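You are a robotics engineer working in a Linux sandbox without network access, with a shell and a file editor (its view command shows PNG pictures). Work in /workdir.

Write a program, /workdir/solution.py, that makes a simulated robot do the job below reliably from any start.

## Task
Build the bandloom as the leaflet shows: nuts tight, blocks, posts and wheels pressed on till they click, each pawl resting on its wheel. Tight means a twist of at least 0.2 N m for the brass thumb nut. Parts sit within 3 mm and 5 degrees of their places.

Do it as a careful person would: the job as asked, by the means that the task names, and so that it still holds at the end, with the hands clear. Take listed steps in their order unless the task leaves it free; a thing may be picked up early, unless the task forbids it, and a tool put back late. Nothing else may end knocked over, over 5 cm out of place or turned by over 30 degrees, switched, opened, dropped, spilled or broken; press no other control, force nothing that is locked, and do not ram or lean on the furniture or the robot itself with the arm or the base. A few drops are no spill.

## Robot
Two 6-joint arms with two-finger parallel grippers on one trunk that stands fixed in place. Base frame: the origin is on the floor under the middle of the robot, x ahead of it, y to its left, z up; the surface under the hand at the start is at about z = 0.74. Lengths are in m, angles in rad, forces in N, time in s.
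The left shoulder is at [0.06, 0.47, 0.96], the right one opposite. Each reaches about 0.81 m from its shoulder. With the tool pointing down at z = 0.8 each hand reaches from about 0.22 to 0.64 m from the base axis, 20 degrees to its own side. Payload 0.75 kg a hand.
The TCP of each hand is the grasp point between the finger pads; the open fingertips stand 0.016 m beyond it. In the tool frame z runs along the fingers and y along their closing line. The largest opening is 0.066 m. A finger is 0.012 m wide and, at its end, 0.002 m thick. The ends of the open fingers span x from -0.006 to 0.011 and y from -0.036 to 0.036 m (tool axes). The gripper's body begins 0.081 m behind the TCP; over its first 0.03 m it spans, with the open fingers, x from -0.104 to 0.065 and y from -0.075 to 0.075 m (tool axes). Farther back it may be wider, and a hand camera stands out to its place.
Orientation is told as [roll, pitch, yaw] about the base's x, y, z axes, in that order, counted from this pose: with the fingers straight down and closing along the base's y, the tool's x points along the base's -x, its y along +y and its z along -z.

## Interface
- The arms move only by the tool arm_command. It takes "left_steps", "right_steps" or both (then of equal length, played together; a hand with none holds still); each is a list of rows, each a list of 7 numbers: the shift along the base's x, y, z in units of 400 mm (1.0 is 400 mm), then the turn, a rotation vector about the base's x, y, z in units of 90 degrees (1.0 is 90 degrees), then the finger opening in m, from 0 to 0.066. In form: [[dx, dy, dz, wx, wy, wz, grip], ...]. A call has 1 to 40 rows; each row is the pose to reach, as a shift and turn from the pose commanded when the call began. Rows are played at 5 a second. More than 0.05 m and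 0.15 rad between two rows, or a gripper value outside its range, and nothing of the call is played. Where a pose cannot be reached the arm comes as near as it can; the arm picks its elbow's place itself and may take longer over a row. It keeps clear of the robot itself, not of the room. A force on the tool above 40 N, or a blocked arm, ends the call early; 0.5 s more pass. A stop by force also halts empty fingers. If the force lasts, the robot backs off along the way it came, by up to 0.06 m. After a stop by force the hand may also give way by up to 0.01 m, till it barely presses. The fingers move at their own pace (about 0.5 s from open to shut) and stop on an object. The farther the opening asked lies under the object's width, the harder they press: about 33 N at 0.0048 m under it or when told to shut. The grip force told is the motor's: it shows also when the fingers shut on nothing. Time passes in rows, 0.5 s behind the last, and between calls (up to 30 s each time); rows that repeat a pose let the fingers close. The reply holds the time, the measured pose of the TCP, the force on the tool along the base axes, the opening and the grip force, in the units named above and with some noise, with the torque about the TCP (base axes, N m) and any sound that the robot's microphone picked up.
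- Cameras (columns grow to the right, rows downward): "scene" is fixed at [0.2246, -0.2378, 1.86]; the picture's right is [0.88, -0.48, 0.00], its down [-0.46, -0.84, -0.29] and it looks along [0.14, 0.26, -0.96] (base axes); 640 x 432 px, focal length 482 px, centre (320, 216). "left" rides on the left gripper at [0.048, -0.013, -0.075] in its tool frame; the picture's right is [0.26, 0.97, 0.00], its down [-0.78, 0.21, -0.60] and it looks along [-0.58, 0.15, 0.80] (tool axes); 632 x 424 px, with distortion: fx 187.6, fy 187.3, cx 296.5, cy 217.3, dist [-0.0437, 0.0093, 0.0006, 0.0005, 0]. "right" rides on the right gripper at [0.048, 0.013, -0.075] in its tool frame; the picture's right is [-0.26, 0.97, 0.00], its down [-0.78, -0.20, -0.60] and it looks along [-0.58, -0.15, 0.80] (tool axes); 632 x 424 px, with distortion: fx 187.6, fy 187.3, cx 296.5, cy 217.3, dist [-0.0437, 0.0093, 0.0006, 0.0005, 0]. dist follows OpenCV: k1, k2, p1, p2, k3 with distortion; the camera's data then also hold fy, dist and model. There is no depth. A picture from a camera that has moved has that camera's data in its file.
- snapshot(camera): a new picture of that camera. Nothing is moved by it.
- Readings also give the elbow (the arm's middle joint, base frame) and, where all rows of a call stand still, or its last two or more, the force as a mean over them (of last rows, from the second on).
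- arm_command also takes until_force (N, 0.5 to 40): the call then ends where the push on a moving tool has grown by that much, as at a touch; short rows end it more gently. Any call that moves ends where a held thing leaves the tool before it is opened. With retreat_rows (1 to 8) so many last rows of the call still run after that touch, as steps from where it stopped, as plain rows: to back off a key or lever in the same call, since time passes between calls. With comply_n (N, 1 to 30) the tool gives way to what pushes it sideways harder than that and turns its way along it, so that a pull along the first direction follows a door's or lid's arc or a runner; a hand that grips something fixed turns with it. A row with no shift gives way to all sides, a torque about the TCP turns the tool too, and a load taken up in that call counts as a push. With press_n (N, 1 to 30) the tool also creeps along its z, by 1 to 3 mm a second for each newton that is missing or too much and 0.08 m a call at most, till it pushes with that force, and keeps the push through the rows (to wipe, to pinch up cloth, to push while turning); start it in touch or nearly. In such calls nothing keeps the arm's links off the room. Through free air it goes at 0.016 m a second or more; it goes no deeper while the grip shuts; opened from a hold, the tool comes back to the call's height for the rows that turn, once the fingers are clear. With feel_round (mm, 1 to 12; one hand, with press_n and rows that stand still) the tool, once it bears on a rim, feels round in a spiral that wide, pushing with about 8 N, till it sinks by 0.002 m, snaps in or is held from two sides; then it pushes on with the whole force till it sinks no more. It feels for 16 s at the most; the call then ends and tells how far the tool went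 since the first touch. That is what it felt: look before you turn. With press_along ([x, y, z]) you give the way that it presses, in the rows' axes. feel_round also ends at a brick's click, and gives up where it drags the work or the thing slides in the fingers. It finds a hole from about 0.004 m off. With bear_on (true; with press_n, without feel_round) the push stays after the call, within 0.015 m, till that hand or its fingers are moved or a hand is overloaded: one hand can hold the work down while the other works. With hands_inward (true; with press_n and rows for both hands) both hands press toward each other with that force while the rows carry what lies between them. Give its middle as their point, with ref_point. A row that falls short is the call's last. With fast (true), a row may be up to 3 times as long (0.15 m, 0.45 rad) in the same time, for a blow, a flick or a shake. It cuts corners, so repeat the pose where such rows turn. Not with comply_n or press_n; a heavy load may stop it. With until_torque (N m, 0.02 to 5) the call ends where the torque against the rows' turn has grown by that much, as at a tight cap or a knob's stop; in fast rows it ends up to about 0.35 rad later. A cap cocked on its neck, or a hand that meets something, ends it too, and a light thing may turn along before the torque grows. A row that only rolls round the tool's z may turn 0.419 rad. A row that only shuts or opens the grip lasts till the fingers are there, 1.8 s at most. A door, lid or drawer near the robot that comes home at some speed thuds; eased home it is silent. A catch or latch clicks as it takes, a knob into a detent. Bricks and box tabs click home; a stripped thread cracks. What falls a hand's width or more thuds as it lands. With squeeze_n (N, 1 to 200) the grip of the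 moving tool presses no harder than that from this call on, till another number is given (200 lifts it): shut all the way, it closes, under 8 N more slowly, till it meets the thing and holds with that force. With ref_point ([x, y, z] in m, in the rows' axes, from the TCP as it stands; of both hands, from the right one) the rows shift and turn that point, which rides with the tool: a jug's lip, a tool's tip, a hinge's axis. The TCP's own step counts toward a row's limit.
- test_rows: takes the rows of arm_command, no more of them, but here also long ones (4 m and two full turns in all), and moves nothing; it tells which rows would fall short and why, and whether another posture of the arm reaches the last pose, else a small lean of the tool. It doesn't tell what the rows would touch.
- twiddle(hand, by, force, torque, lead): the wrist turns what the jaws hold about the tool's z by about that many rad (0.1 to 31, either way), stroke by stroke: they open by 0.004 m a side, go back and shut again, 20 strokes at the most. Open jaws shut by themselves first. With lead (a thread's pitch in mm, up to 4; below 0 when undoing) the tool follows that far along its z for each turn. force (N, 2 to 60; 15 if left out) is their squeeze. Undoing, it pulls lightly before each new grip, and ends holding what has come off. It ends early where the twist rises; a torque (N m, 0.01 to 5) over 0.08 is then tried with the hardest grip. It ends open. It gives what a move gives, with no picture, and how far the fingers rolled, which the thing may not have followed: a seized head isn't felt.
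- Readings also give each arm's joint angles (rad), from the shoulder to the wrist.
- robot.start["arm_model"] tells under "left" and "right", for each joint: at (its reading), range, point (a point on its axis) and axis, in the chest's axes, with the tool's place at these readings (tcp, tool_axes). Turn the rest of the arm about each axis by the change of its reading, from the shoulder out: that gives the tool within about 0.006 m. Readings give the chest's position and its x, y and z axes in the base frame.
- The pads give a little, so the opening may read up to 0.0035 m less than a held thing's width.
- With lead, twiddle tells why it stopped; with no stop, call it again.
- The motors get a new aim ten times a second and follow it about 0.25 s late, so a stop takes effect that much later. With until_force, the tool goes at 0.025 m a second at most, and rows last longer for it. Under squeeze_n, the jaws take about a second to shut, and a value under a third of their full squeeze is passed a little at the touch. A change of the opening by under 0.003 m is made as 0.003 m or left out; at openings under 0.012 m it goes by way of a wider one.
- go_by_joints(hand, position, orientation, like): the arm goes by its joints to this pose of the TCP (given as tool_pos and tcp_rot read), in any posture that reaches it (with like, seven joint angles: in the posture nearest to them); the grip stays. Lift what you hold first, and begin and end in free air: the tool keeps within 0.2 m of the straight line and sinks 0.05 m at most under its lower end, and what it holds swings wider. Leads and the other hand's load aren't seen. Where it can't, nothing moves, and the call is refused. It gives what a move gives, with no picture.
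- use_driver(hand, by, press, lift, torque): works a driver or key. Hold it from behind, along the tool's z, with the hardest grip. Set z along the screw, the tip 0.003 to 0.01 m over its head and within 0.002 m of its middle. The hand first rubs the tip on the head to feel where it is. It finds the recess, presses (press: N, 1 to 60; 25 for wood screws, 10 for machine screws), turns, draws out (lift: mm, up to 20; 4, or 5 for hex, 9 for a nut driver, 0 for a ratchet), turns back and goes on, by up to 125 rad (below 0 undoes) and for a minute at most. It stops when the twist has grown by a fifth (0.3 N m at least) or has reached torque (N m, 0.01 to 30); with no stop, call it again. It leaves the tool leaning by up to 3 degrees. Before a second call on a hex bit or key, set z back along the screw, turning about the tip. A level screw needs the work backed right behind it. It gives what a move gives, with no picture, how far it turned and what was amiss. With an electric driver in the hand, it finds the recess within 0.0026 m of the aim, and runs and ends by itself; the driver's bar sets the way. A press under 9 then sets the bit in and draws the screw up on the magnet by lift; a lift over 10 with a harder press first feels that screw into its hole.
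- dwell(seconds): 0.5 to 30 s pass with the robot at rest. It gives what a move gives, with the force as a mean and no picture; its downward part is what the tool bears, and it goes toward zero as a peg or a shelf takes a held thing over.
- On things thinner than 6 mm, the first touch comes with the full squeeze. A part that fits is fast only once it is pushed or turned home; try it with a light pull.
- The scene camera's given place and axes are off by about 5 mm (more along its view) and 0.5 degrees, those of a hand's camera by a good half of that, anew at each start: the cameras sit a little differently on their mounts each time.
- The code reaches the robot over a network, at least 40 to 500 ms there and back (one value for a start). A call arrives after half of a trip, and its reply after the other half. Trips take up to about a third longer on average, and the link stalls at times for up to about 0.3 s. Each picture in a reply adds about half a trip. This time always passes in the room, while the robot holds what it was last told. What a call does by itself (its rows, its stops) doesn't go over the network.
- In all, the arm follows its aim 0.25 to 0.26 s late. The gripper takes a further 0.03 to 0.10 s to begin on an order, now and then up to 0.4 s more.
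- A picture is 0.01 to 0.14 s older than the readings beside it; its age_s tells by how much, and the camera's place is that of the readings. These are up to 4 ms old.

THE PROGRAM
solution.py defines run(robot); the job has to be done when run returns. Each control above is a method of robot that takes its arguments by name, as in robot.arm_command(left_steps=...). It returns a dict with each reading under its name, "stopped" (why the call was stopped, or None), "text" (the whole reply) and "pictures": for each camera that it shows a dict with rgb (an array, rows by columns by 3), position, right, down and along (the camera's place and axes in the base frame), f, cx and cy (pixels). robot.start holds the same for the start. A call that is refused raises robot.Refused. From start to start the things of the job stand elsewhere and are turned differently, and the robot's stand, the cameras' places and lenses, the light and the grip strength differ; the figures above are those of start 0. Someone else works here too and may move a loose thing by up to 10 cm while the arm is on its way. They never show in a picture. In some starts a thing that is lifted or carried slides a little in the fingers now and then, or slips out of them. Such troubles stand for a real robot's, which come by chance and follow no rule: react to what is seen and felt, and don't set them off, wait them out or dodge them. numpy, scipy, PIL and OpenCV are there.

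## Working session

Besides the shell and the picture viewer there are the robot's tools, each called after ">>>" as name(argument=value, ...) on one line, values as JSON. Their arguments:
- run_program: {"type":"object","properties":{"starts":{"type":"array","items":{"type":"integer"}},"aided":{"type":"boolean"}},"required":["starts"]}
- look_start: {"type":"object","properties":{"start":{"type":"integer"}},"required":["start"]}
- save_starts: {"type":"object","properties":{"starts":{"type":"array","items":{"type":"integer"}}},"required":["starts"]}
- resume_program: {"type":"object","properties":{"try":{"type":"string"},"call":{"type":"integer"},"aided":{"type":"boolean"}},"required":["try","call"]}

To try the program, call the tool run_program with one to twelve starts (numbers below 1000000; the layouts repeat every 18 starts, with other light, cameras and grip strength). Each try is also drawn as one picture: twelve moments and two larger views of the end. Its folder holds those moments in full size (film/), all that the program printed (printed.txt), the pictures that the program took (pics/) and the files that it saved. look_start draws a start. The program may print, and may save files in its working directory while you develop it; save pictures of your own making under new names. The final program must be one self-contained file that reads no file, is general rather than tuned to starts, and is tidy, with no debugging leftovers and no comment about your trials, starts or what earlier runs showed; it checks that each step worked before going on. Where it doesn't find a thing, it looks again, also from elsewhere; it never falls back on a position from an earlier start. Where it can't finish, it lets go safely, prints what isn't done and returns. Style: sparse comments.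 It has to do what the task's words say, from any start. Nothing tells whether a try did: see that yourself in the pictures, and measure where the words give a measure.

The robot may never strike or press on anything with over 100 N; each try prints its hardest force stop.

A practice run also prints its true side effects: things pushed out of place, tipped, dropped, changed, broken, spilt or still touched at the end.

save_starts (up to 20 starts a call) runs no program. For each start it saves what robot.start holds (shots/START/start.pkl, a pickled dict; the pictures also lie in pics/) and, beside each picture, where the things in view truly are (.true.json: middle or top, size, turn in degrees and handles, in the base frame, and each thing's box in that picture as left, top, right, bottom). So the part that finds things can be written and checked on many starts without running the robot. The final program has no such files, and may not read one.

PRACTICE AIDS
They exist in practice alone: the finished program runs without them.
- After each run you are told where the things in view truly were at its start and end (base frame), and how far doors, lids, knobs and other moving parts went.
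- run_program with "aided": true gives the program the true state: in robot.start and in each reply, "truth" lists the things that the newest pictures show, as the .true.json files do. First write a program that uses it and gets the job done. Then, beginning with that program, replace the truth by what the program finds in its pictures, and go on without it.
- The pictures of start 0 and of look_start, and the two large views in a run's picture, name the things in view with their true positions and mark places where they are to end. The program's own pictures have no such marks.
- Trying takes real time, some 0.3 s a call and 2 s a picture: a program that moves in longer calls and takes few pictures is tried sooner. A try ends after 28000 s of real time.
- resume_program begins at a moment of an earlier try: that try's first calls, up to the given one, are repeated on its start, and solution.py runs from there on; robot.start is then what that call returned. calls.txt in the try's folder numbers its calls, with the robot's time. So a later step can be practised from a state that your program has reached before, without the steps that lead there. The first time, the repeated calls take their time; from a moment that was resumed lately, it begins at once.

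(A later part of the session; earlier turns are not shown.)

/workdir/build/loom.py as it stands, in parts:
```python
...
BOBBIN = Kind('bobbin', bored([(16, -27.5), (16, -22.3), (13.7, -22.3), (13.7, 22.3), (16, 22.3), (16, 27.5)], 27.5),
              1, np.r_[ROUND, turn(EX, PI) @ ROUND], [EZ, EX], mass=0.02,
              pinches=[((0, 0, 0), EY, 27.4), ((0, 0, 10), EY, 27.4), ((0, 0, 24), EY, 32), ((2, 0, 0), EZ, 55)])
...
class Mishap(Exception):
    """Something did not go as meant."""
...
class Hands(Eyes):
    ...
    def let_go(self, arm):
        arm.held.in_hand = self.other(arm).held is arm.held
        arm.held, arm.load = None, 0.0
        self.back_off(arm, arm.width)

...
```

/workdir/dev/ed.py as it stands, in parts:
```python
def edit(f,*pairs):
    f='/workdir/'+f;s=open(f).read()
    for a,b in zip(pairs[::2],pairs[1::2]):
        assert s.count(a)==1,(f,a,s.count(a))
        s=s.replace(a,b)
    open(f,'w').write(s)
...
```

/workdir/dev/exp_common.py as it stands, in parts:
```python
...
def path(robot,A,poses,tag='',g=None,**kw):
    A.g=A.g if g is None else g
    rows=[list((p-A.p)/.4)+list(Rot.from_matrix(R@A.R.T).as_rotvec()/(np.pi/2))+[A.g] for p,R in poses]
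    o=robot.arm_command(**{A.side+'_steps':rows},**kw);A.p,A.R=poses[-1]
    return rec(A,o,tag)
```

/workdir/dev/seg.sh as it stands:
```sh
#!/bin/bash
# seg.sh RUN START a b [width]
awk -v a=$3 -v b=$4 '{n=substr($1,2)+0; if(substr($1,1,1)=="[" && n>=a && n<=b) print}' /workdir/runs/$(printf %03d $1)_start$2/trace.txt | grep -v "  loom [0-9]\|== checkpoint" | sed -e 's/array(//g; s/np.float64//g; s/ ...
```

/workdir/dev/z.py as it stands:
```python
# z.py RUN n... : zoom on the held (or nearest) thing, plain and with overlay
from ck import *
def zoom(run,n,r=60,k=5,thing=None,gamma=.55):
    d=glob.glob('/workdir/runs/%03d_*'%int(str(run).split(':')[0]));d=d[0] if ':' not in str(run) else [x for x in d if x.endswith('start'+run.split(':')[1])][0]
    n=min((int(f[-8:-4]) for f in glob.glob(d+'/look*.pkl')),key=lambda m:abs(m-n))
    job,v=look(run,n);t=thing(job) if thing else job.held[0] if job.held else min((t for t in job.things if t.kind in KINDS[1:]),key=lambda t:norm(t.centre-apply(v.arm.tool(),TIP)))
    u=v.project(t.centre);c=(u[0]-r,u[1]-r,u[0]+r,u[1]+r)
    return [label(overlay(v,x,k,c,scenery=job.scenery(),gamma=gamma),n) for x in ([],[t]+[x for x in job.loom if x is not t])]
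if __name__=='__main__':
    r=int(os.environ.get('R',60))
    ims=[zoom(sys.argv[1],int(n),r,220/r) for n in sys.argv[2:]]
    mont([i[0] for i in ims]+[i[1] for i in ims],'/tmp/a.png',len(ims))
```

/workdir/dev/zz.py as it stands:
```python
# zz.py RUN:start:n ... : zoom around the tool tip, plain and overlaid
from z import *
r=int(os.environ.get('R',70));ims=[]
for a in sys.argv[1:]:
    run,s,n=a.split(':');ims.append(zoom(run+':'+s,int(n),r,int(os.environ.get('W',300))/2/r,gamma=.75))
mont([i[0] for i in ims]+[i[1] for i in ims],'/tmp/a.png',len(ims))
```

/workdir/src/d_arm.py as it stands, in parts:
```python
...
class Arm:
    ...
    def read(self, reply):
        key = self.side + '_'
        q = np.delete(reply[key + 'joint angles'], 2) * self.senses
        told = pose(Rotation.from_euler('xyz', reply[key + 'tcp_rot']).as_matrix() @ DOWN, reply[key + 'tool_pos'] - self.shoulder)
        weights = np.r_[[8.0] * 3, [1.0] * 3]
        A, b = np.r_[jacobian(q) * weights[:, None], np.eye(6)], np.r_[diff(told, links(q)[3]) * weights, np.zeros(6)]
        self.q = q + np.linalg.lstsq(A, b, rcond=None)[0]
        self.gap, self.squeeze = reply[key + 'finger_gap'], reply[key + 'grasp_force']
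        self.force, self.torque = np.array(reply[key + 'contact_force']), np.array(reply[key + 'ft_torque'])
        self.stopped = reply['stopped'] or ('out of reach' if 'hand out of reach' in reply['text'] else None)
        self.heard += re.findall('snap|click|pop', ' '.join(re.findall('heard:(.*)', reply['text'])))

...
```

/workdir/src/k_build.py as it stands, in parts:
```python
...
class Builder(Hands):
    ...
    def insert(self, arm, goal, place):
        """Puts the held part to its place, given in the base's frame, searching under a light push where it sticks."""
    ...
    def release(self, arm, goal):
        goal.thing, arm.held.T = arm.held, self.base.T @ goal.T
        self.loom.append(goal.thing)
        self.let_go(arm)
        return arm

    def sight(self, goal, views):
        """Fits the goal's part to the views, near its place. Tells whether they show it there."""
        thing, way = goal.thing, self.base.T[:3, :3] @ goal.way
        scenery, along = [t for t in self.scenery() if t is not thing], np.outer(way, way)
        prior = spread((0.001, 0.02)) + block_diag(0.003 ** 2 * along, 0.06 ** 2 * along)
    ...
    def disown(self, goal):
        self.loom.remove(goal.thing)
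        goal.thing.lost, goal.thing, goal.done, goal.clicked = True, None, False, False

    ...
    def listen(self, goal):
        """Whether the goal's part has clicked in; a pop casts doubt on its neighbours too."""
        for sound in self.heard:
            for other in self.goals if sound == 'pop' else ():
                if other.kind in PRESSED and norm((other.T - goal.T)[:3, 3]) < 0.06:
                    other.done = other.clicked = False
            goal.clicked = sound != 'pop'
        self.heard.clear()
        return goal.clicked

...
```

```bash
cd /workdir; cat src/j_hands.py src/h_plan.py
```

```text
# ---------------------------------------------------------------- taking, passing and putting down

def dragged(T, point, ways, girth, steps=6):
    """The poses of a thing with that radius of gyration, while one of its points is dragged straight along each of the ways."""
    T, path = np.broadcast_to(T, (len(ways), 4, 4)), []
    for _ in range(steps):
        r = T[:, :3, :3] @ point * (1, 1, 0)
        spin = np.cross(r, ways / steps) / (girth ** 2 + (r * r).sum(1, keepdims=True))
        T = nudged(T, np.c_[ways / steps - np.cross(spin, r), spin])
        path.append(T)


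class Hands(Eyes):
    def __init__(self, robot):
        super().__init__(robot)
        self.goals = goals()

    def far(self, P):
        """How far the points lie from the nearer shoulder."""
        return np.min([np.linalg.norm(P[..., :2] - arm.shoulder[:2], axis=-1) for arm in self.arms], 0)

    def reach(self, arm, thing, G):
        """From just behind it, goes to the pose G in the thing's frame."""
        self.line(arm, thing.T @ G @ shift(z=-0.012))
        self.line(arm, thing.T @ G, 0.005)
        self.settle(arm, thing.T @ G, 0.001)

    def close(self, arm, thing, G, width):
        tip = pose(p=TIP)
        miss = diff(inv(thing.T @ G @ tip) @ arm.tool() @ tip, np.eye(4))
        axis = max((sign * axis for _, axis, _ in thing.kind.pinches for sign in (1, -1)), key=lambda axis: axis @ G[:3, 1])
        G = G @ tip if thing.kind.round else pose(swing(G[:3, 1], axis) @ G[:3, :3], apply(G, TIP))
        if norm(miss[:3]) < 0.006:
            arm.set_grip(0)
        log('say', '  close', arm.side, thing.kind.name, 'miss', mm(miss), 'gap', mm([arm.gap, width]), arm.squeeze)  #dbg
        if not -0.003 - 0.08 * width * thing.kind.round < arm.gap - width < 0.003:
            self.back_off(arm, width)
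            thing.lost = not thing.in_hand
            raise Mishap(f'the fingers missed the {thing.kind.name}')
        arm.held, arm.hold, arm.width = thing, tip @ inv(G @ nudged(np.eye(4), miss * (1, 0, 1, 0, 1, 0))), arm.gap
        arm.load, thing.in_hand = thing.kind.mass, True
        self.still = [t for t in self.still if t is not thing]

    def back_off(self, arm, width):
        arm.set_grip(width + 2 * SPARE)
        self.line(arm, arm.tool() @ shift(z=-BACK))

    def let_go(self, arm):
        arm.held.in_hand = self.other(arm).held is arm.held
        arm.held, arm.load = None, 0.0
        self.back_off(arm, arm.width)

    def way_out(self, thing):
        """The shift that lifts the thing, or draws it out of a place on the loom."""
        for goal in self.goals:
            off = apply(inv(self.base.T), thing.T[:3, 3]) - goal.T[:3, 3]
            if goal.kind is thing.kind and norm(np.cross(off, goal.way)) < 0.006 and abs(off @ goal.way) < goal.depth:
                return -self.base.T[:3, :3] @ goal.way * (goal.depth + 0.01 + 0.022 * (goal.kind is BOBBIN))
        return 0.03 * EZ

    def pick(self, arm, thing, G, width):
        self.park(self.other(arm))
        room, gap, out, self.trying = self.room(arm=arm), width + 2 * SPARE, self.way_out(thing), G
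        far = [T for T in thing.T @ G @ pose(p=np.outer((0.085, 0.07, 0.055), -EZ))
               if slack(arm.joints(T)) > 0.03 and room.clearance(hand_solids(T, gap)) > 0.005]
        self.travel(arm, far[0] if far else thing.T @ G @ shift(z=-BACK), gap)
        for near in range(2):
            if near:
                self.line(arm, thing.T @ G @ shift(z=-BACK), 0.02)
            before = thing.T
            self.look(arm, thing)
            log('say', '  seen', mm(diff(thing.T, before)), 'fit %.2f' % thing.fit)  #dbg
            if thing.fit < max(0.44 + 0.06 * (thing.shape.radius > 0.06) - 0.05 * self.failures, 0.25):
                thing.T, thing.lost, self.trying = before, True, None
                self.duds.append(thing.centre)
                raise Mishap(f'the {thing.kind.name} is not where it was')
        self.reach(arm, thing, G)
        self.close(arm, thing, G, width)
        self.line(arm, moved(arm.tool(), out), 0.006)
        self.look(arm)

    def hand_over(self, giver, T, G, width):
        """Holds the part out at T for the other hand, which takes it at G in the part's frame."""
        taker, thing, self.trying = self.other(giver), giver.held, G
        self.travel(giver, T @ inv(giver.hold))
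        self.look_in_hand(giver, [giver.snapshot()])
        self.travel(taker, thing.T @ G @ shift(z=-BACK), width + 2 * SPARE)
        self.look_across(taker, thing)
        self.reach(taker, thing, G)
        self.close(taker, thing, G, width)
        self.let_go(giver)
        self.check(taker)
        self.park(giver)
        self.look_in_hand(taker, [taker.snapshot()])

    def look_across(self, arm, thing):
        """Corrects where the hand is by the part that the other hand holds."""
        view, scenery = arm.snapshot(), self.scenery()
        before = view.T
        adjust([(view, thing)], [[view], [thing]], spread((0.0015, 0.006), (0.0003, 0.015)), (5, 4, 3, 2.5, 2, 1.5, 1.2, 1), scenery)
        arm.bias = view.T @ inv(before) @ arm.bias
        log('look', self, [view], [thing])  #dbg
        log('say', '  across fit %.2f' % rate(thing, [view], scenery))  #dbg

    def fetch(self, things, destination):
        """Brings one of the things into a hand that can take it to a station. Returns the arm and the part's pose there."""
        kind = things[0].kind
        for _ in range(6):
            planner = Planner(self.arms, kind, self.room(), self.shunned)
            end, cost, links = destination(planner), 12, []
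            holder = next((arm for arm in self.arms if arm.held), None)
            for thing in [None] if holder else things:
                skews = (0,) if kind.round or kind.mass > 0.03 else (0, -0.15, 0.15, -0.3, 0.3)
                start = thing and Station(planner, thing.T @ kind.same, self.room(thing), self.way_out(thing), skews=skews)
                option = planner.chain(start, end, cost)
                if option[1]:
                    (cost, links), chosen = option, (thing, start)
            log('say', 'plan', kind.name, '%.1f' % cost, ['LR'[a] + '%.0f' % (planner.widths[g] / MM) for a, g in links])  #dbg
            if not links:
                raise Stuck(f'no way to move the {kind.name}')
            (a, g), (thing, start) = links[0], chosen
            if not holder:
                self.pick(self.arms[a], thing, inv(thing.T) @ start.best(a, g)[1], planner.widths[g])
            elif len(links) > 1:
                self.hand_over(holder, *planner.meetings[a, g, links[1][1]], planner.widths[links[1][1]])
            else:
                return holder, end.best(a, g)[0]
            log('checkpoint', self, 'holding ' + kind.name)  #dbg
        raise Mishap(f'the {kind.name} does not come to lie right in the hand')

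    def put_aside(self, thing, taken=()):
        """Lays the thing on a free spot nearby; `taken` are solids to keep away from as well."""
        kind, mat, room = thing.kind, self.things[0], Room([t for t in self.things if t is not thing], taken)
        up = kind.ups[0] if self.failures < 4 else thing.T[2, :3]
        poses = kind.resting(up, np.arange(12) * PI / 6, np.zeros((12, 2)), 0.0)
        spots = apply(mat.T, grid(np.arange(-0.15, 0.12, 0.015), np.arange(-0.52, 0.65, 0.015), [0])) * (1, 1, 0)
        P = spots[:, None, None] + apply(poses, kind.shape.skin(kind.shape.radius / 2.5))
        free = KDTree(np.concatenate(room.patches)[::3, :2]).query(P[..., :2], distance_upper_bound=0.05)[0].min(2)
        P = (P[:, :, None] + ROUND[::6, None, :3, 0] * 0.015).reshape(len(spots), 12, -1, 3)
        P[..., 2] = level_at(self.things, P)
        across, along, level = np.moveaxis(apply(inv(mat.T), P), -1, 0)
        mottled = tones(sample(self.scene.rgb, self.scene.project(P))).std(2) @ (2, 2, 1) * (level[..., 0] < -0.002)
        cost = (np.linalg.norm(spots - thing.centre, axis=1) + 3 * (self.far(spots) - 0.5).clip(0))[:, None] + mottled
        cost += 10 * (0.045 - free).clip(0) + 100 * (0.015 - free).clip(0) + 9 * (np.ptp(level, axis=2) > 0.002)
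        cost += 9 * ((across < -0.19) | (along < -0.55) | (along > 0.68)).any(2)
        i = np.argmin(np.sort(cost)[:, :6].mean(1))
        log('say', 'aside', spots[i], mm(free[i].clip(0, 1), 0), cost[i].round(2))  #dbg
        poses = poses[cost[i] < cost[i].min() + 0.2][:1 if kind.round and abs(up[2]) > 0.99 else 12]
        poses = (moved(poses, spots[i] + level_at(self.things, spots[i]) * EZ)[:, None] @ kind.same).reshape(-1, 4, 4)
        try:
            arm, T = self.fetch([thing], lambda planner: Station(planner, poses, self.room(thing), 0.02 * EZ))
        except Stuck:
            if thing.in_hand:
                raise
            return self.shove(thing)
        self.travel(arm, moved(T, 0.025 * EZ) @ inv(arm.hold))
        self.look(arm)
        self.line(arm, T @ inv(arm.hold), 0.005, push=-3 * EZ)
        self.let_go(arm)
        thing.T = rested(kind, thing.T, self.things)
        self.look(arm, thing)
        thing.lost = thing.fit < 0.4

    def shove(self, thing):
        """Pushes a thing that cannot be taken as it lies to where it can, with shut fingertips."""
        kind, P, room, rest = thing.kind, apply(thing.T, thing.shape.skin(0.004)), self.room(), self.room(thing)
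        planner, centre, options = Planner(self.arms, kind, room, []), pose(p=thing.centre), []
        for _ in range(6000):
            way, length = expm(self.rng.uniform(0, 2 * PI) * EZ)[0], self.rng.uniform(0.02, 0.06)
            lane = P[abs((P - self.rng.choice(P)) @ np.cross(EZ, way)) < 0.005]
            touch = lane[np.argmin(lane @ way)]
            tips = touch + np.outer(np.linspace(-self.rng.uniform(0.012, 0.035), length, 6), way)
            tips[:, 2] = level_at(self.things, tips[:, None] + ROUND[::6, :3, 0] * 0.008).max() + 0.004
            tools = pose(self.rng.choice(STANCES), tips) @ pose(p=-TIP)
            arm = max(self.arms, key=lambda arm: slack(arm.joints(tools[0])))
            if len(options) < 150 and slack(arm.joints(np.r_[tools, tools @ shift(z=-BACK)])).min() > 0.05 and tips[0, 2] < lane[:, 2].max() - 0.004:
                path = dragged(centre, touch - thing.centre, length * way[None], 0.5 * kind.shape.radius)[:, 0] @ inv(centre) @ thing.T
                gap = min([room.clearance(hand_solids(tools[0], 0), 0.004)] + [rest.clearance(hand_solids(T, 0), 0.004) for T in tools[1:]])
                free = [rest.clearance([(kind.shape, T)], ground=False) for T in path[1::2]]
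                ground = level_at(self.things, apply(path[-1] @ inv(thing.T), P))
                if gap > 0.001 and min(free) > -0.001 and ground.mean() < level_at(self.things, P).mean() + 0.001 and path[-1, 0, 3] > 0.28:
                    end = rested(kind, path[-1], self.things)
                    cost = min(Station(planner, end @ kind.same, rest, 0.03 * EZ).cost.min(), 2) + 10 * max(self.far(apply(end, kind.centre)) - 0.55, 0)
                    options.append((cost + tightness(gap) - 50 * free[-1] + 3 * length, arm, inv(thing.T) @ tools[0], tips[-1] - tips[0], end))
        if not options:
            raise Mishap(f'the {kind.name} cannot be got at')
        cost, arm, G, way, end = min(options, key=lambda option: option[0])
        log('say', 'shove', kind.name, len(options), '%.2f' % cost, mm(way, 0), 'tilt %.2f' % angle((thing.T @ G)[:3, 2], -EZ), mm(diff(end, thing.T), 0))  #dbg
        self.park(self.other(arm))
        self.travel(arm, thing.T @ G @ shift(z=-BACK), 0.0)
        self.look(arm)
        self.reach(arm, thing, G)
        thing.T, thing.lost = end, True
        self.line(arm, moved(arm.tool(), way), 0.005)
        self.line(arm, moved(arm.tool(), -0.005 * unit(way)) @ shift(z=-BACK))


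# ---------------------------------------------------------------- planning grasps

TIP = np.array([3.9, 0, 15.8]) * MM
BITES = {0.002: 0.5, 0.005: 0.1, 0.009: 0.0}
SPARE, BACK = 0.005, 0.035
PRESSED = BLOCK, POST, WHEEL
RAISED = np.radians([45, 30, 54, 63, 72])
WEDGE = Shape().solid(np.concatenate([FINGERS[0].hulls[0] / MM + (0, y, 0) for y in (0, SPARE / MM)])).done()
WEDGE_EDGES = np.concatenate([np.linspace(a, b, 10) for a, b in (((9, 0, 16), (17, 5, -27)), ((-1, 0, 16), (-16, 4, -27)),
                                                                 ((9, 7, 16), (17, 25, -27)), ((-1, 7, 16), (-16, 23, -27)))]) * MM
PALM_POINTS = np.float32(np.r_[grid((-25, 28), (-75, -35, 35, 75), [-70]), grid((-118, -70), (-24, 24), [-88]), grid([67], (-25, 25), [-70])] * MM)
MEETINGS = [(np.array([0.37 + x, -0.07 + y, z]), expm(w)) for z in (0.87, 0.91, 0.95)
            for x, y, w in ((0, 0, (0, 0, 0)), (0, -0.04, (0.3, 0, 0)), (0, 0, (0, -0.4, 0)), (0, 0, (0, 0.4, 0)), (0, 0, (-0.3, 0, 0)),
                            (0, 0, (0, 0, 0.4)), (0, 0, (0, 0, -0.4)))]


class Goal:
    """Where a part belongs in the base's frame, and the way it goes in and how deep.

    play is how far it may stand out when it is let go, slides whether it is free along y.
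    out, aside and spin tell how it was last seen to stand.
    """

    def __init__(self, kind, T, depth, way=-EZ):
        self.kind, self.T, self.depth, self.way = kind, T, depth * MM, way
        self.thing, self.done, self.clicked, self.presses, self.out, self.aside, self.spin = None, False, False, 0, 0.0, 0.0, 0.0
        self.play, self.slides = {NUT: 0.008, BLOCK: 0.009, HEDDLE: 0.008}.get(kind, 0.0045), kind in (BLOCK, POST, HEDDLE)

    def admits(self, T):
        """Whether a part at this pose in the base's frame is in its place, or as far in as it gets before it is driven home."""
        off = diff(self.kind.nearest(T, self.T), self.T).reshape(2, 3)
        (self.aside, tilt), (self.out, self.spin) = np.linalg.norm(np.cross(off, self.way), axis=1), -off @ self.way
        log('say', '  placed', mm(off), self.kind.name)  #dbg
        aside = norm(off[0] * (1, 0.5, 0)) if self.kind in (BLOCK, POST) else self.aside
        return (aside < 0.003 and tilt * self.kind.shape.radius < 0.005 and abs(self.spin) < 0.25
                and -0.003 < self.out < (0.009 if self.kind in (NUT, PAWL, *PRESSED) else 0.003))

    def station(self, planner, base, room):
        way = base.T[:3, :3] @ self.way
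        station = Station(planner, self.poses(base), room, -way * (self.depth + 0.006), way, {NUT: 100, BLOCK: 3, POST: 3}.get(self.kind, 0.6))
        station.cost[..., planner.widths < 0.02] += np.inf if self.kind is NUT else 0
        station.cost[..., planner.widths > 0.02] += 1.5 if self.kind in (BLOCK, POST) else 0
        station.cost += np.maximum(RAISED - 0.8, 0)[:, None] * 2 if self.kind is PAWL else 0
        return station

    def poses(self, base):
        """The poses in which the part may be let go: a pawl raised, the bobbin half way down its spindle."""
        turns = turn(EZ, RAISED) if self.kind is PAWL else self.kind.same
        return base.T @ self.T @ at_mm(z=22 * (self.kind is BOBBIN)) @ turns


def goals():
    """The parts' places, in the leaflet's order."""
    across, ends, sides = turn(EZ, PI / 2), (-1, 1), (1, -1)
    return [Goal(PLAIN, at_mm(0, MID + 82) @ turn(EZ, PI), 21), Goal(EARED, at_mm(0, MID - 82), 21),
            *[Goal(NUT, at_mm(0, MID + 40 * s, 16.6), 11.2) for s in sides],
            *[Goal(BRACE, at_mm(55 * e, MID, 30) @ across, 20) for e in ends],
            *[Goal(BEAM, at_mm(115 * e, MID, 51) @ UPRIGHT, 30) for e in ends],
            *[Goal(BLOCK, at_mm(115 * e, MID + 82 * s, 74.8), 17.3) for s in sides for e in ends],
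            *[Goal(WHEEL, at_mm(115 * e, MID - 92.5, 51) @ UPRIGHT, 14.6, EY) for e in ends],
            *[Goal(PAWL, at_mm(82 * e, MID - 96.5, 79.5) @ UPRIGHT @ turn(EY, PI * (e < 0)), 16.5, EY) for e in ends],
            *[Goal(POST, at_mm(0, MID + 82 * s, 49.8), 11.7) for s in sides],
            Goal(BOBBIN, at_mm(70, 95.6, 27.5), 24), Goal(HEDDLE, at_mm(0, MID, 99.2) @ across, 14)]


@functools.cache
def grasps(kind):
    """Tool poses in the part's frame, one for each set that its symmetry makes alike, with their widths and costs."""
    rows, skin, tip = [], kind.shape.skin(0.003), TIP * (0.2 if kind is NUT else 0.8, 1, 1)
    for (p, axis, width), (bite, cost) in itertools.product(kind.pinches, BITES.items()):
        poses = (pose(swing(EY, axis), p) @ turn(EY, np.arange(24) * PI / 12)[:, None] @ HALF_TURN @ pose(p=bite * EZ - tip)).reshape(-1, 4, 4)
        lever = norm(np.cross(kind.centre - p, axis))
        for G in poses:
            P = apply(inv(G), skin)
            P[:, 1] = abs(P[:, 1])
            if PALM.distance(P[::4]).min() > 0.01 and FINGERS[0].distance(P - (width / 2 + 0.002) * EY).min() > 0.0008:
                rows.append((G, width, cost + 150 * kind.mass * lever))
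    G, widths, costs = map(np.array, zip(*rows))
    copies = np.unique((kind.same[:, None] @ G).reshape(-1, 16).round(4) + 0.0, axis=0, return_inverse=True)[1].reshape(-1, len(G))
    keep = np.sort(np.unique(copies.min(0), return_index=True)[1])
    return G[keep], widths[keep], costs[keep]


def tightness(gap):
    return np.where(gap > 0.001, 0.3 * (0.004 / np.clip(gap, 0.001, 0.01)) ** 2 - 0.048, np.inf)


def awkwardness(q):
    """A cost for joints near their limits."""
    room = slack(q)
    return np.where(room > 0.02, 0.03 / np.clip(room, 0.02, 0.3) - 0.1, np.inf)


class Station:
    """What each arm's grasps cost for a part at any of some poses; `entry` leads out of its place.

    The costs are first guessed, and raised by a check for collisions when a plan relies on them.
    """

    def __init__(self, planner, poses, room, entry, way=-EZ, strictness=0.4, skews=(0,)):
        self.planner, self.room, self.entry = planner, room, entry
        self.poses, skews = np.tile(poses, (len(skews), 1, 1)), np.repeat(skews, len(poses))
        self.tools = self.poses[:, None] @ planner.grasps @ (pose(p=TIP) @ turn(EX, skews) @ pose(p=-TIP))[:, None]
        self.cost, self.checked = np.full((2,) + self.tools.shape[:2], np.inf), set()
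        s, g = np.nonzero(self.tools[..., 2, 2] < -0.2)
        T = self.tools[s, g]
        tips = WEDGE_EDGES[::10] + planner.widths[g, None, None] / 2 * EY
        tips = apply(T, np.concatenate([tips, tips * (1, -1, 1)], 1))
        height = (tips[..., 2] - level_at(room.things, tips)).min(1)
        cost = np.where(height > 0.0005, 0.0003 / height.clip(0.0005, 0.003) - 0.1, np.inf) + strictness * angle(T[:, :3, 2], way) ** 2
        cost += 8 * abs(skews[s])
        for a, arm in enumerate(planner.arms):
            q = arm.joints(np.array([T, moved(T, entry), T @ shift(z=-BACK)]))
            self.cost[a, s, g] = cost + awkwardness(q).max(0) + np.where(abs(q - q[0]).max((0, 2)) < 1, 0, np.inf)

    def best(self, a, g):
        """The poses of the part and of the tool."""
        s = np.argmin(self.cost[a, :, g])
        return self.poses[s], self.tools[s, g]

    def confirm(self, a, g):
        s = np.argmin(self.cost[a, :, g])
        if (a, s, g) in self.checked:
            return True
        T, arm, width = self.tools[s, g], self.planner.arms[a], self.planner.widths[g]
        hand = hand_solids(T, width + 2 * SPARE)
        gap = self.room.clearance(hand[1:] + hand_solids(T, width)[1:] + hand_solids(moved(T, self.entry * 0.7), width)[1:], 0.01, False)
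        bulk = [(PALM, T), (PALM, moved(T, self.entry * 1.4)), (PALM, T @ shift(z=-BACK)), (FOREARM, arm.frames(arm.joints(T))[1])]
        gap = min(gap, self.room.clearance(bulk, 0.015) - 0.005) if gap > 0 else gap
        self.cost[a, s, g] += tightness(gap)
        self.checked.add((a, s, g))
        return False


class Planner:
    """Finds chains of grasps that bring a part from one station to another, passing it from hand to hand on the way.

    If the part is held, that grasp is added as the last one. Grasps like the shunned ones cost more.
    """

    def __init__(self, arms, kind, room, shunned):
        self.arms, self.kind, self.room, self.skip = arms, kind, room, 4 * len(shunned) % len(MEETINGS)
        self.grasps, self.widths, self.own = grasps(kind)
        for G in shunned:
            self.own = self.own + 0.8 * np.exp(-(((kind.same[:, None] @ self.grasps - G) * (2, 2, 2, 80)) ** 2).sum((2, 3)).min(0))
        self.holding = np.full((2, len(self.own) + 1), np.inf)
        for a, arm in enumerate(arms):
            if arm.held:
                self.grasps, self.widths, self.own = np.r_[self.grasps, [inv(arm.hold)]], np.r_[self.widths, arm.width], np.r_[self.own, 0]
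                self.holding[a, -1] = 0
        self.copies = kind.same[::1 + kind.round]
        facing = self.grasps[:, :3, 2] @ np.swapaxes((self.copies[:, None] @ self.grasps)[..., :3, 2], 1, 2)
        self.passes, self.which, self.meetings = np.float32(self.passing(facing).min(0)), {}, {}

    @staticmethod
    def passing(facing):
        """The least cost of a handover, from the cosine of the angle between the hands."""
        return np.where((facing < 0.7) & (facing > -0.9), 2 + 0.5 * (facing + 0.3) ** 2, np.inf)

    def check_fingers(self, g):
        """Raises the costs of handovers from this grasp by how near the fingers come."""
        T = np.float32(inv(self.grasps[g]) @ self.copies[:, None] @ self.grasps)
        cost = self.passing(T[..., 2, 2])
        s, h = np.nonzero(np.isfinite(cost) & (T[..., 2, 2] > -0.15))
        cost[s, h] += tightness(PALM.distance(apply(T[s, h], PALM_POINTS).reshape(-1, 3)).reshape(len(s), -1).min(1, initial=1) - 0.011)
        s, h = np.nonzero(cost < np.inf)
        P = np.float32(WEDGE_EDGES + self.widths[h, None, None] / 2 * EY)
        P = apply(T[s, h], np.concatenate([P, P * np.float32([1, -1, 1])], 1))
        P[..., 1] = abs(P[..., 1]) - self.widths[g] / 2
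        cost[s, h] += 2 * tightness(WEDGE.distance(P.reshape(-1, 3)).reshape(P.shape[:2]).min(1, initial=1) - 0.001)
        self.passes[g] = self.passes[:, g] = np.maximum(self.passes[g], cost.min(0))
        self.which[g] = cost.argmin(0)

    def meeting(self, a, g, h):
        """A pose of the part in which arm a can pass it on, and the other hand's pose in the part's frame; or None."""
        tools = [self.grasps[g], self.copies[self.which[g][h]] @ self.grasps[h]]
        solids = [s for G, i in zip(tools, (g, h)) for s in hand_solids(G, self.widths[i] + 2 * SPARE)]
        if PALM.distance(apply(inv(tools[0]) @ tools[1], PALM.skin(0.012))).min() < 0.012:
            return None
        up, left = -unit(tools[0][:3, 2] + tools[1][:3, 2]), unit(tools[1][:3, 2] - tools[0][:3, 2]) * self.arms[a].sign
        frame = inv(pose(np.array([np.cross(left, up), left, up]).T, self.kind.centre))
        for p, R in MEETINGS[self.skip:] + MEETINGS[:self.skip]:
            T = pose(R, p) @ frame
            if (all(slack(self.arms[i].joints(T @ G @ shift(z=-d))) > 0.1 for i, G in zip((a, 1 - a), tools) for d in (0, BACK))
                    and self.room.clearance([(shape, T @ U) for shape, U in solids + [(self.kind.shape, np.eye(4))]], 0.03) >= 0.03):
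                return T, tools[1]
        return None

    def confirm(self, a, g, h):
        if g not in self.which:
            return self.check_fingers(g)
        if (a, g, h) not in self.meetings:
            self.meetings[a, g, h] = self.meeting(a, g, h)
        if not self.meetings[a, g, h]:
            self.passes[g, h] = np.inf
        return self.meetings[a, g, h]

    def chain(self, start, end, limit=12):
        """The cost and the (arm, grasp) links of the cheapest chain; without a start it begins with the grasp that holds."""
        for _ in range(3000):
            first, ahead = start.cost.min(1) if start else self.holding, [np.float32(end.cost.min(1) + self.own)]
            while len(ahead) < 4 and min(limit, (first + ahead).min()) > first.min() + ahead[0].min() + 2 * len(ahead):
                ahead.append((self.passes + ahead[-1][::-1, None]).min(2) + np.float32(self.own))
            total = first + ahead
            n, a, g = best_of(-total)
            if not total[n, a, g] < limit:
                break
            links = [(a, g)]
            for rest in ahead[:n][::-1]:
                links.append((1 - a, np.argmin(self.passes[g] + rest[1 - a])))
                a, g = links[-1]
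            if all([not start or start.confirm(*links[0]), end.confirm(a, g)]) and all(self.confirm(*p, q[1]) for p, q in zip(links, links[1:])):
                return total.min(), links
        return np.inf, []
```

```bash
cd /workdir/dev; python zz.py 40:29:1125 40:29:1370; grep -n -i "thud" ../runs/040_*/trace.txt | cut -c1-200 | head -40
```

```text
../runs/040_start19/trace.txt:310:[639]   >> arm_command  heard: thud
../runs/040_start20/trace.txt:347:[761]   >> arm_command  heard: thud
../runs/040_start23/trace.txt:272:[580]   >> arm_command  heard: thud, thud, thud, thud
../runs/040_start29/trace.txt:736:[1126]   >> arm_command  heard: thud
../runs/040_start29/trace.txt:873:[1371]   >> arm_command  heard: thud
../runs/040_start34/trace.txt:269:[522]   >> arm_command  heard: thud, thud, thud, thud
```

View /tmp/a.png

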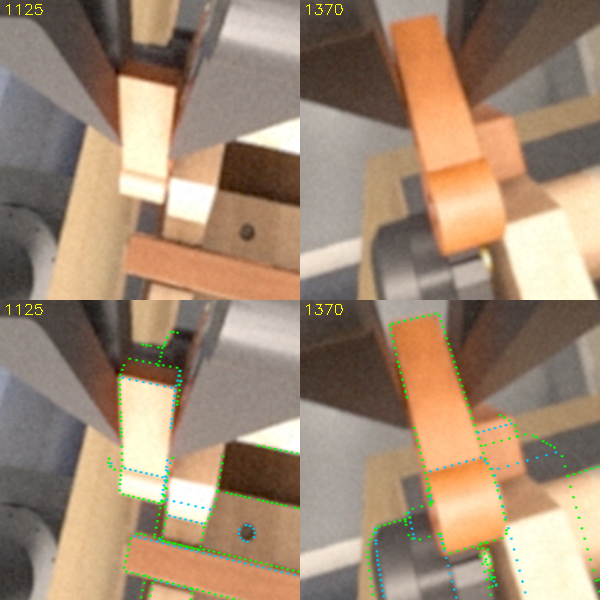

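```bash
cd /workdir/dev; ./seg.sh 40 29 1095 1135 170
```

```text
[1095] close right pawl miss -0.1 1.0 -0.1 -4.0 1.5 -0.4 gap 15.8 17.2 29.1
[1097] hold 0.4 0.6 0.2 -19.5 -6.9 51.6 fit 0.62
[1097] plan pawl 3.7 ['R16', 'L12']
[1099] hold 0.5 0.3 -0.5 -7.7 -3.8 -4.0 fit 0.61
[1101] across fit 0.64
[1107] close left pawl miss 0.1 -0.4 2.5 -1.4 -2.3 0.7 gap 10.9 12.0 28.7
[1111] hold 0.0 -0.8 -0.3 20.8 14.3 -4.4 fit 0.67
[1111] plan pawl 1.6 ['L11']
[1114] hold 0.2 0.3 -0.3 -12.4 -1.8 2.8 fit 0.70
[1116] hold -0.0 0.3 0.0 -10.2 -1.2 -19.4 fit 0.67
[1120] hover 0.1 -18.7 0.1 -0.5 0.6 -0.5
[1121] tap -0.1 -13.6 -0.2 -1.3 0.1 -2.6 [-0.8 0.4 -1.1]
[1122] tap -0.3 -7.8 0.5 -1.0 -1.1 -1.2 [-0.3 0.4 0.1]
[1123] tap 0.0 -2.8 0.1 -3.2 -1.1 -0.1 [-0.7 0.8 -2.1]
[1124] tap 0.2 1.1 -0.4 -6.6 0.1 -1.0 [-2.3 1. -0.4]
[1125] hold 0.0 -0.2 0.2 6.0 10.7 2.4 fit 0.68
[1125] in 0.7 1.1 0.7 -6.0 -11.3 -5.2
[1126] >> arm_command heard: thud
[1128] sight 1 0.44
[1128] placed -0.9 1.0 1.8 2.6 -140.2 16.3 pawl
```

```bash
cd /workdir; cat > /tmp/e.py <<'E'
import sys; sys.path.insert(0,'dev')
from ed import *
edit('src/d_arm.py', "re.findall('snap|click|pop',", "re.findall('snap|click|pop|thud',")
edit('src/k_build.py', """        self.loom.append(goal.thing)
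        self.let_go(arm)
        return arm
""", """        self.loom.append(goal.thing)
        before = len(self.heard)
        self.let_go(arm)
        if 'thud' in self.heard[before:] and goal.kind is not BOBBIN:
            self.disown(goal)
            raise Mishap(f'the {goal.kind.name} fell off')
        return arm
""", "goal.clicked = sound != 'pop'", "goal.clicked = sound in ('snap', 'click')")
E
python /tmp/e.py; python build.py dev/x_j.py; python dev/undef.py; cat dev/harness.py dev/x_j.py; cd dev; timeout 200 python dry.py 1 | tail -5
```

```text
undefined set() unused set() set() lines 2616
# dev harness: call counting, checkpoints, overlays
import io, traceback, glob
sys.path.insert(0,'/workdir/dev')
def mm(x,k=1): return ' '.join('%.*f'%(k,v*1e3) for v in np.ravel(x))
OUT=open('trace.txt','a')
def say(*a): print('[%d]'%Proxy.n,*a,file=OUT,flush=True)
class Proxy:
    n=0;last=None
    def __init__(s,r): s.r=r;s.start=r.start;s.Refused=r.Refused
    def __getattr__(s,name):
        f=getattr(s.r,name)
        def call(**k):
            Proxy.n+=1
            if Proxy.n>LIMIT: raise Halt('call limit')
            try: out=f(**k)
            except s.Refused as e: say('REFUSED',name,str(e)[:200]);raise
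            if 'left_tool_pos' in out:
                Proxy.last=(Proxy.n,key(out))
                extra=[l for l in out['text'].splitlines() if not any(l.startswith(p) for p in ('clock','left_','right_','chest','left joints allow','right joints allow')) and 'joints allow' not in l]
                if extra or out['stopped']: say('  >>',name,out['stopped'] or '',' / '.join(l for l in extra if l!=out['stopped'])[:700])
            return out
        return call
def key(r): return '%.1f_%s'%(r['clock'],'_'.join('%.4f'%x for x in np.r_[r['left_tool_pos'][:2],r['right_tool_pos'][:2]]))
NAMED={k.name+str(i):k for i,k in enumerate(KINDS+[SHEET,LEAFLET,PLATE]+[k for k,_ in FITTINGS])}
NAMED.update({'shape'+n:k.shape for n,k in list(NAMED.items())})
class Halt(BaseException): pass
LIMIT=2300
class Out(pickle.Pickler):
    def persistent_id(s,o):
        if isinstance(o,Proxy): return 'robot'
        if isinstance(o,(Kind,Shape)): return next(n for n,k in NAMED.items() if k is o)
    def reducer_override(s,o):
        if isinstance(o,np.random.Generator): return np.random.default_rng,(int(o.bit_generator.state['state']['state']%1000),)
        if isinstance(o,View): o.maps={}
        if isinstance(o,type) and o.__module__==View.__module__: return str,('cls:'+o.__name__,)
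        if type(o).__module__==View.__module__ and not isinstance(o,type) and not callable(o): return getattr,(Maker,type(o).__name__),o.__dict__
        return NotImplemented
class _Maker:
    def __getattr__(s,n): c=globals()[n];return c.__new__(c)
    def __reduce__(s): raise
Maker=_Maker()
Out.persistent_id0=Out.persistent_id
Out.persistent_id=lambda s,o:'maker' if o is Maker else s.persistent_id0(o)
def dump(o,path):
    with open(path,'wb') as f: Out(f).dump(o)
def undump(path,robot=None):
    class In(pickle.Unpickler):
        def persistent_load(s,n): return robot if n=='robot' else Maker if n=='maker' else NAMED[n]
    return In(open(path,'rb')).load()
def checkpoint(job,what=''):
    os.makedirs('/workdir/dev/ck',exist_ok=True)
    dump((Proxy.last[0],job),'/workdir/dev/ck/%s.pkl'%Proxy.last[1]);say('== checkpoint',Proxy.last[0],what,'cpu %.0f'%time.process_time())
def on_hold(job,views,d,f):
    say('  hold',mm(d),'fit %.2f'%f,*(['%.2f'%rate(copy.copy(job.held[0]),[v],[t for t in job.scenery() if not t.in_hand]) for v in views] if len(views)>1 else []));on_look(job,views,[])
def on_look(job,views,marks):
    views[0].second=views[1:]
    dump((job,views[0]),'look%04d.pkl'%Proxy.n) if KEEP else 0
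    views[0].second=[]
KEEP=True
def on_survey(job,views):
    dump((job,views),'survey.pkl')
    say(' '.join('%s %s'%(k.name[:3],','.join('%d'%(100*t.merit) for t in job.things if t.kind is k)+'-'*(k.count-sum(t.kind is k for t in job.things))) for k in KINDS[1:]))
def on_mishap(e):
    say('MISHAP',e) if isinstance(e,Mishap) else say('MISHAP BUG',traceback.format_exc()[-700:])
    on_mishap.n=getattr(on_mishap,'n',0)+1
    if on_mishap.n>24: raise Halt('mishaps')
def on_review(job,goal,views):
    if goal is job.goals[0]: dump((job,views),'review.pkl')
    if goal.kind not in (PAWL,BOBBIN,HEDDLE): job.sight(goal,views);goal.thing.T=job.base.T@goal.T
HOOKS.update(mishap=on_mishap,review=on_review,look=on_look,survey=on_survey,checkpoint=checkpoint,say=say,hold=on_hold)
def begin(robot,cls):
    robot=Proxy(robot)
    if robot.start['clock']>0:
        num=lambda k:np.array(k.split('_'),float)*(.01,1,1,1,1)
        f=min(sorted(glob.glob('/workdir/dev/ck/*.pkl'),key=os.path.getmtime)[::-1],key=lambda f:round(abs(num(os.path.basename(f)[:-4])-num(key(robot.start)))@(3,1,1,1,1),3))
        assert abs(num(os.path.basename(f)[:-4])-num(key(robot.start))).max()<.03,(f,key(robot.start))
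        n,job=undump(f,robot);Proxy.n=n;Proxy.last=(n,key(robot.start))
        job.__class__=cls
        for a in job.arms: a.read(robot.start)
        job.heard.clear()
        for a in job.arms:
            if abs(a.aim-a.q-a.lead(a.q,0)).max()>.015 and not a.held: a.aim,a.adrift=a.q+a.lead(a.q,0),1.
        fresh=goals()
        for g,h in zip(fresh,job.goals): g.__dict__.update({k:v for k,v in h.__dict__.items() if k in ('thing','done','clicked','presses','out','spin','aside')})
        job.goals=fresh
        return job,True
    job=cls(robot)
    for a in job.arms: a.lens.rgb=None
    return job,False
exec(open('/workdir/dev/harness.py').read())
def run(robot):
    job,resumed=begin(robot,Job)
    try:
        try:
            for goal in [g for g in job.goals if not g.done][:1]:
                for arm in job.arms:
                    if arm.held and norm((arm.held.T-job.base.T@goal.T)[:3,3])<.009: job.release(arm,goal)
            if not resumed: job.prepare()
            elif len(job.loom)==1 and not any(t.kind in (PLAIN,EARED) for t in job.held): job.persist(job.site_base,tries=4)
            job.build()
        except Mishap as e: say('GAVE UP',e)
        with contextlib.suppress(Mishap): job.withdraw()
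    except Halt as e: say('GAVE UP halt',e)
    import resource;say('END cpu %.0f mem %d'%(time.process_time(),resource.getrusage(0).ru_maxrss/1000),'UNDONE',[g.kind.name for g in job.goals if not g.done]);savelog()
    print('undone',[g.kind.name for g in job.goals if not g.done])
1 42s 863 7131 211 base [0.481 0.207] -89 str 1.1 site 5 closes 34 oor 0 []
```

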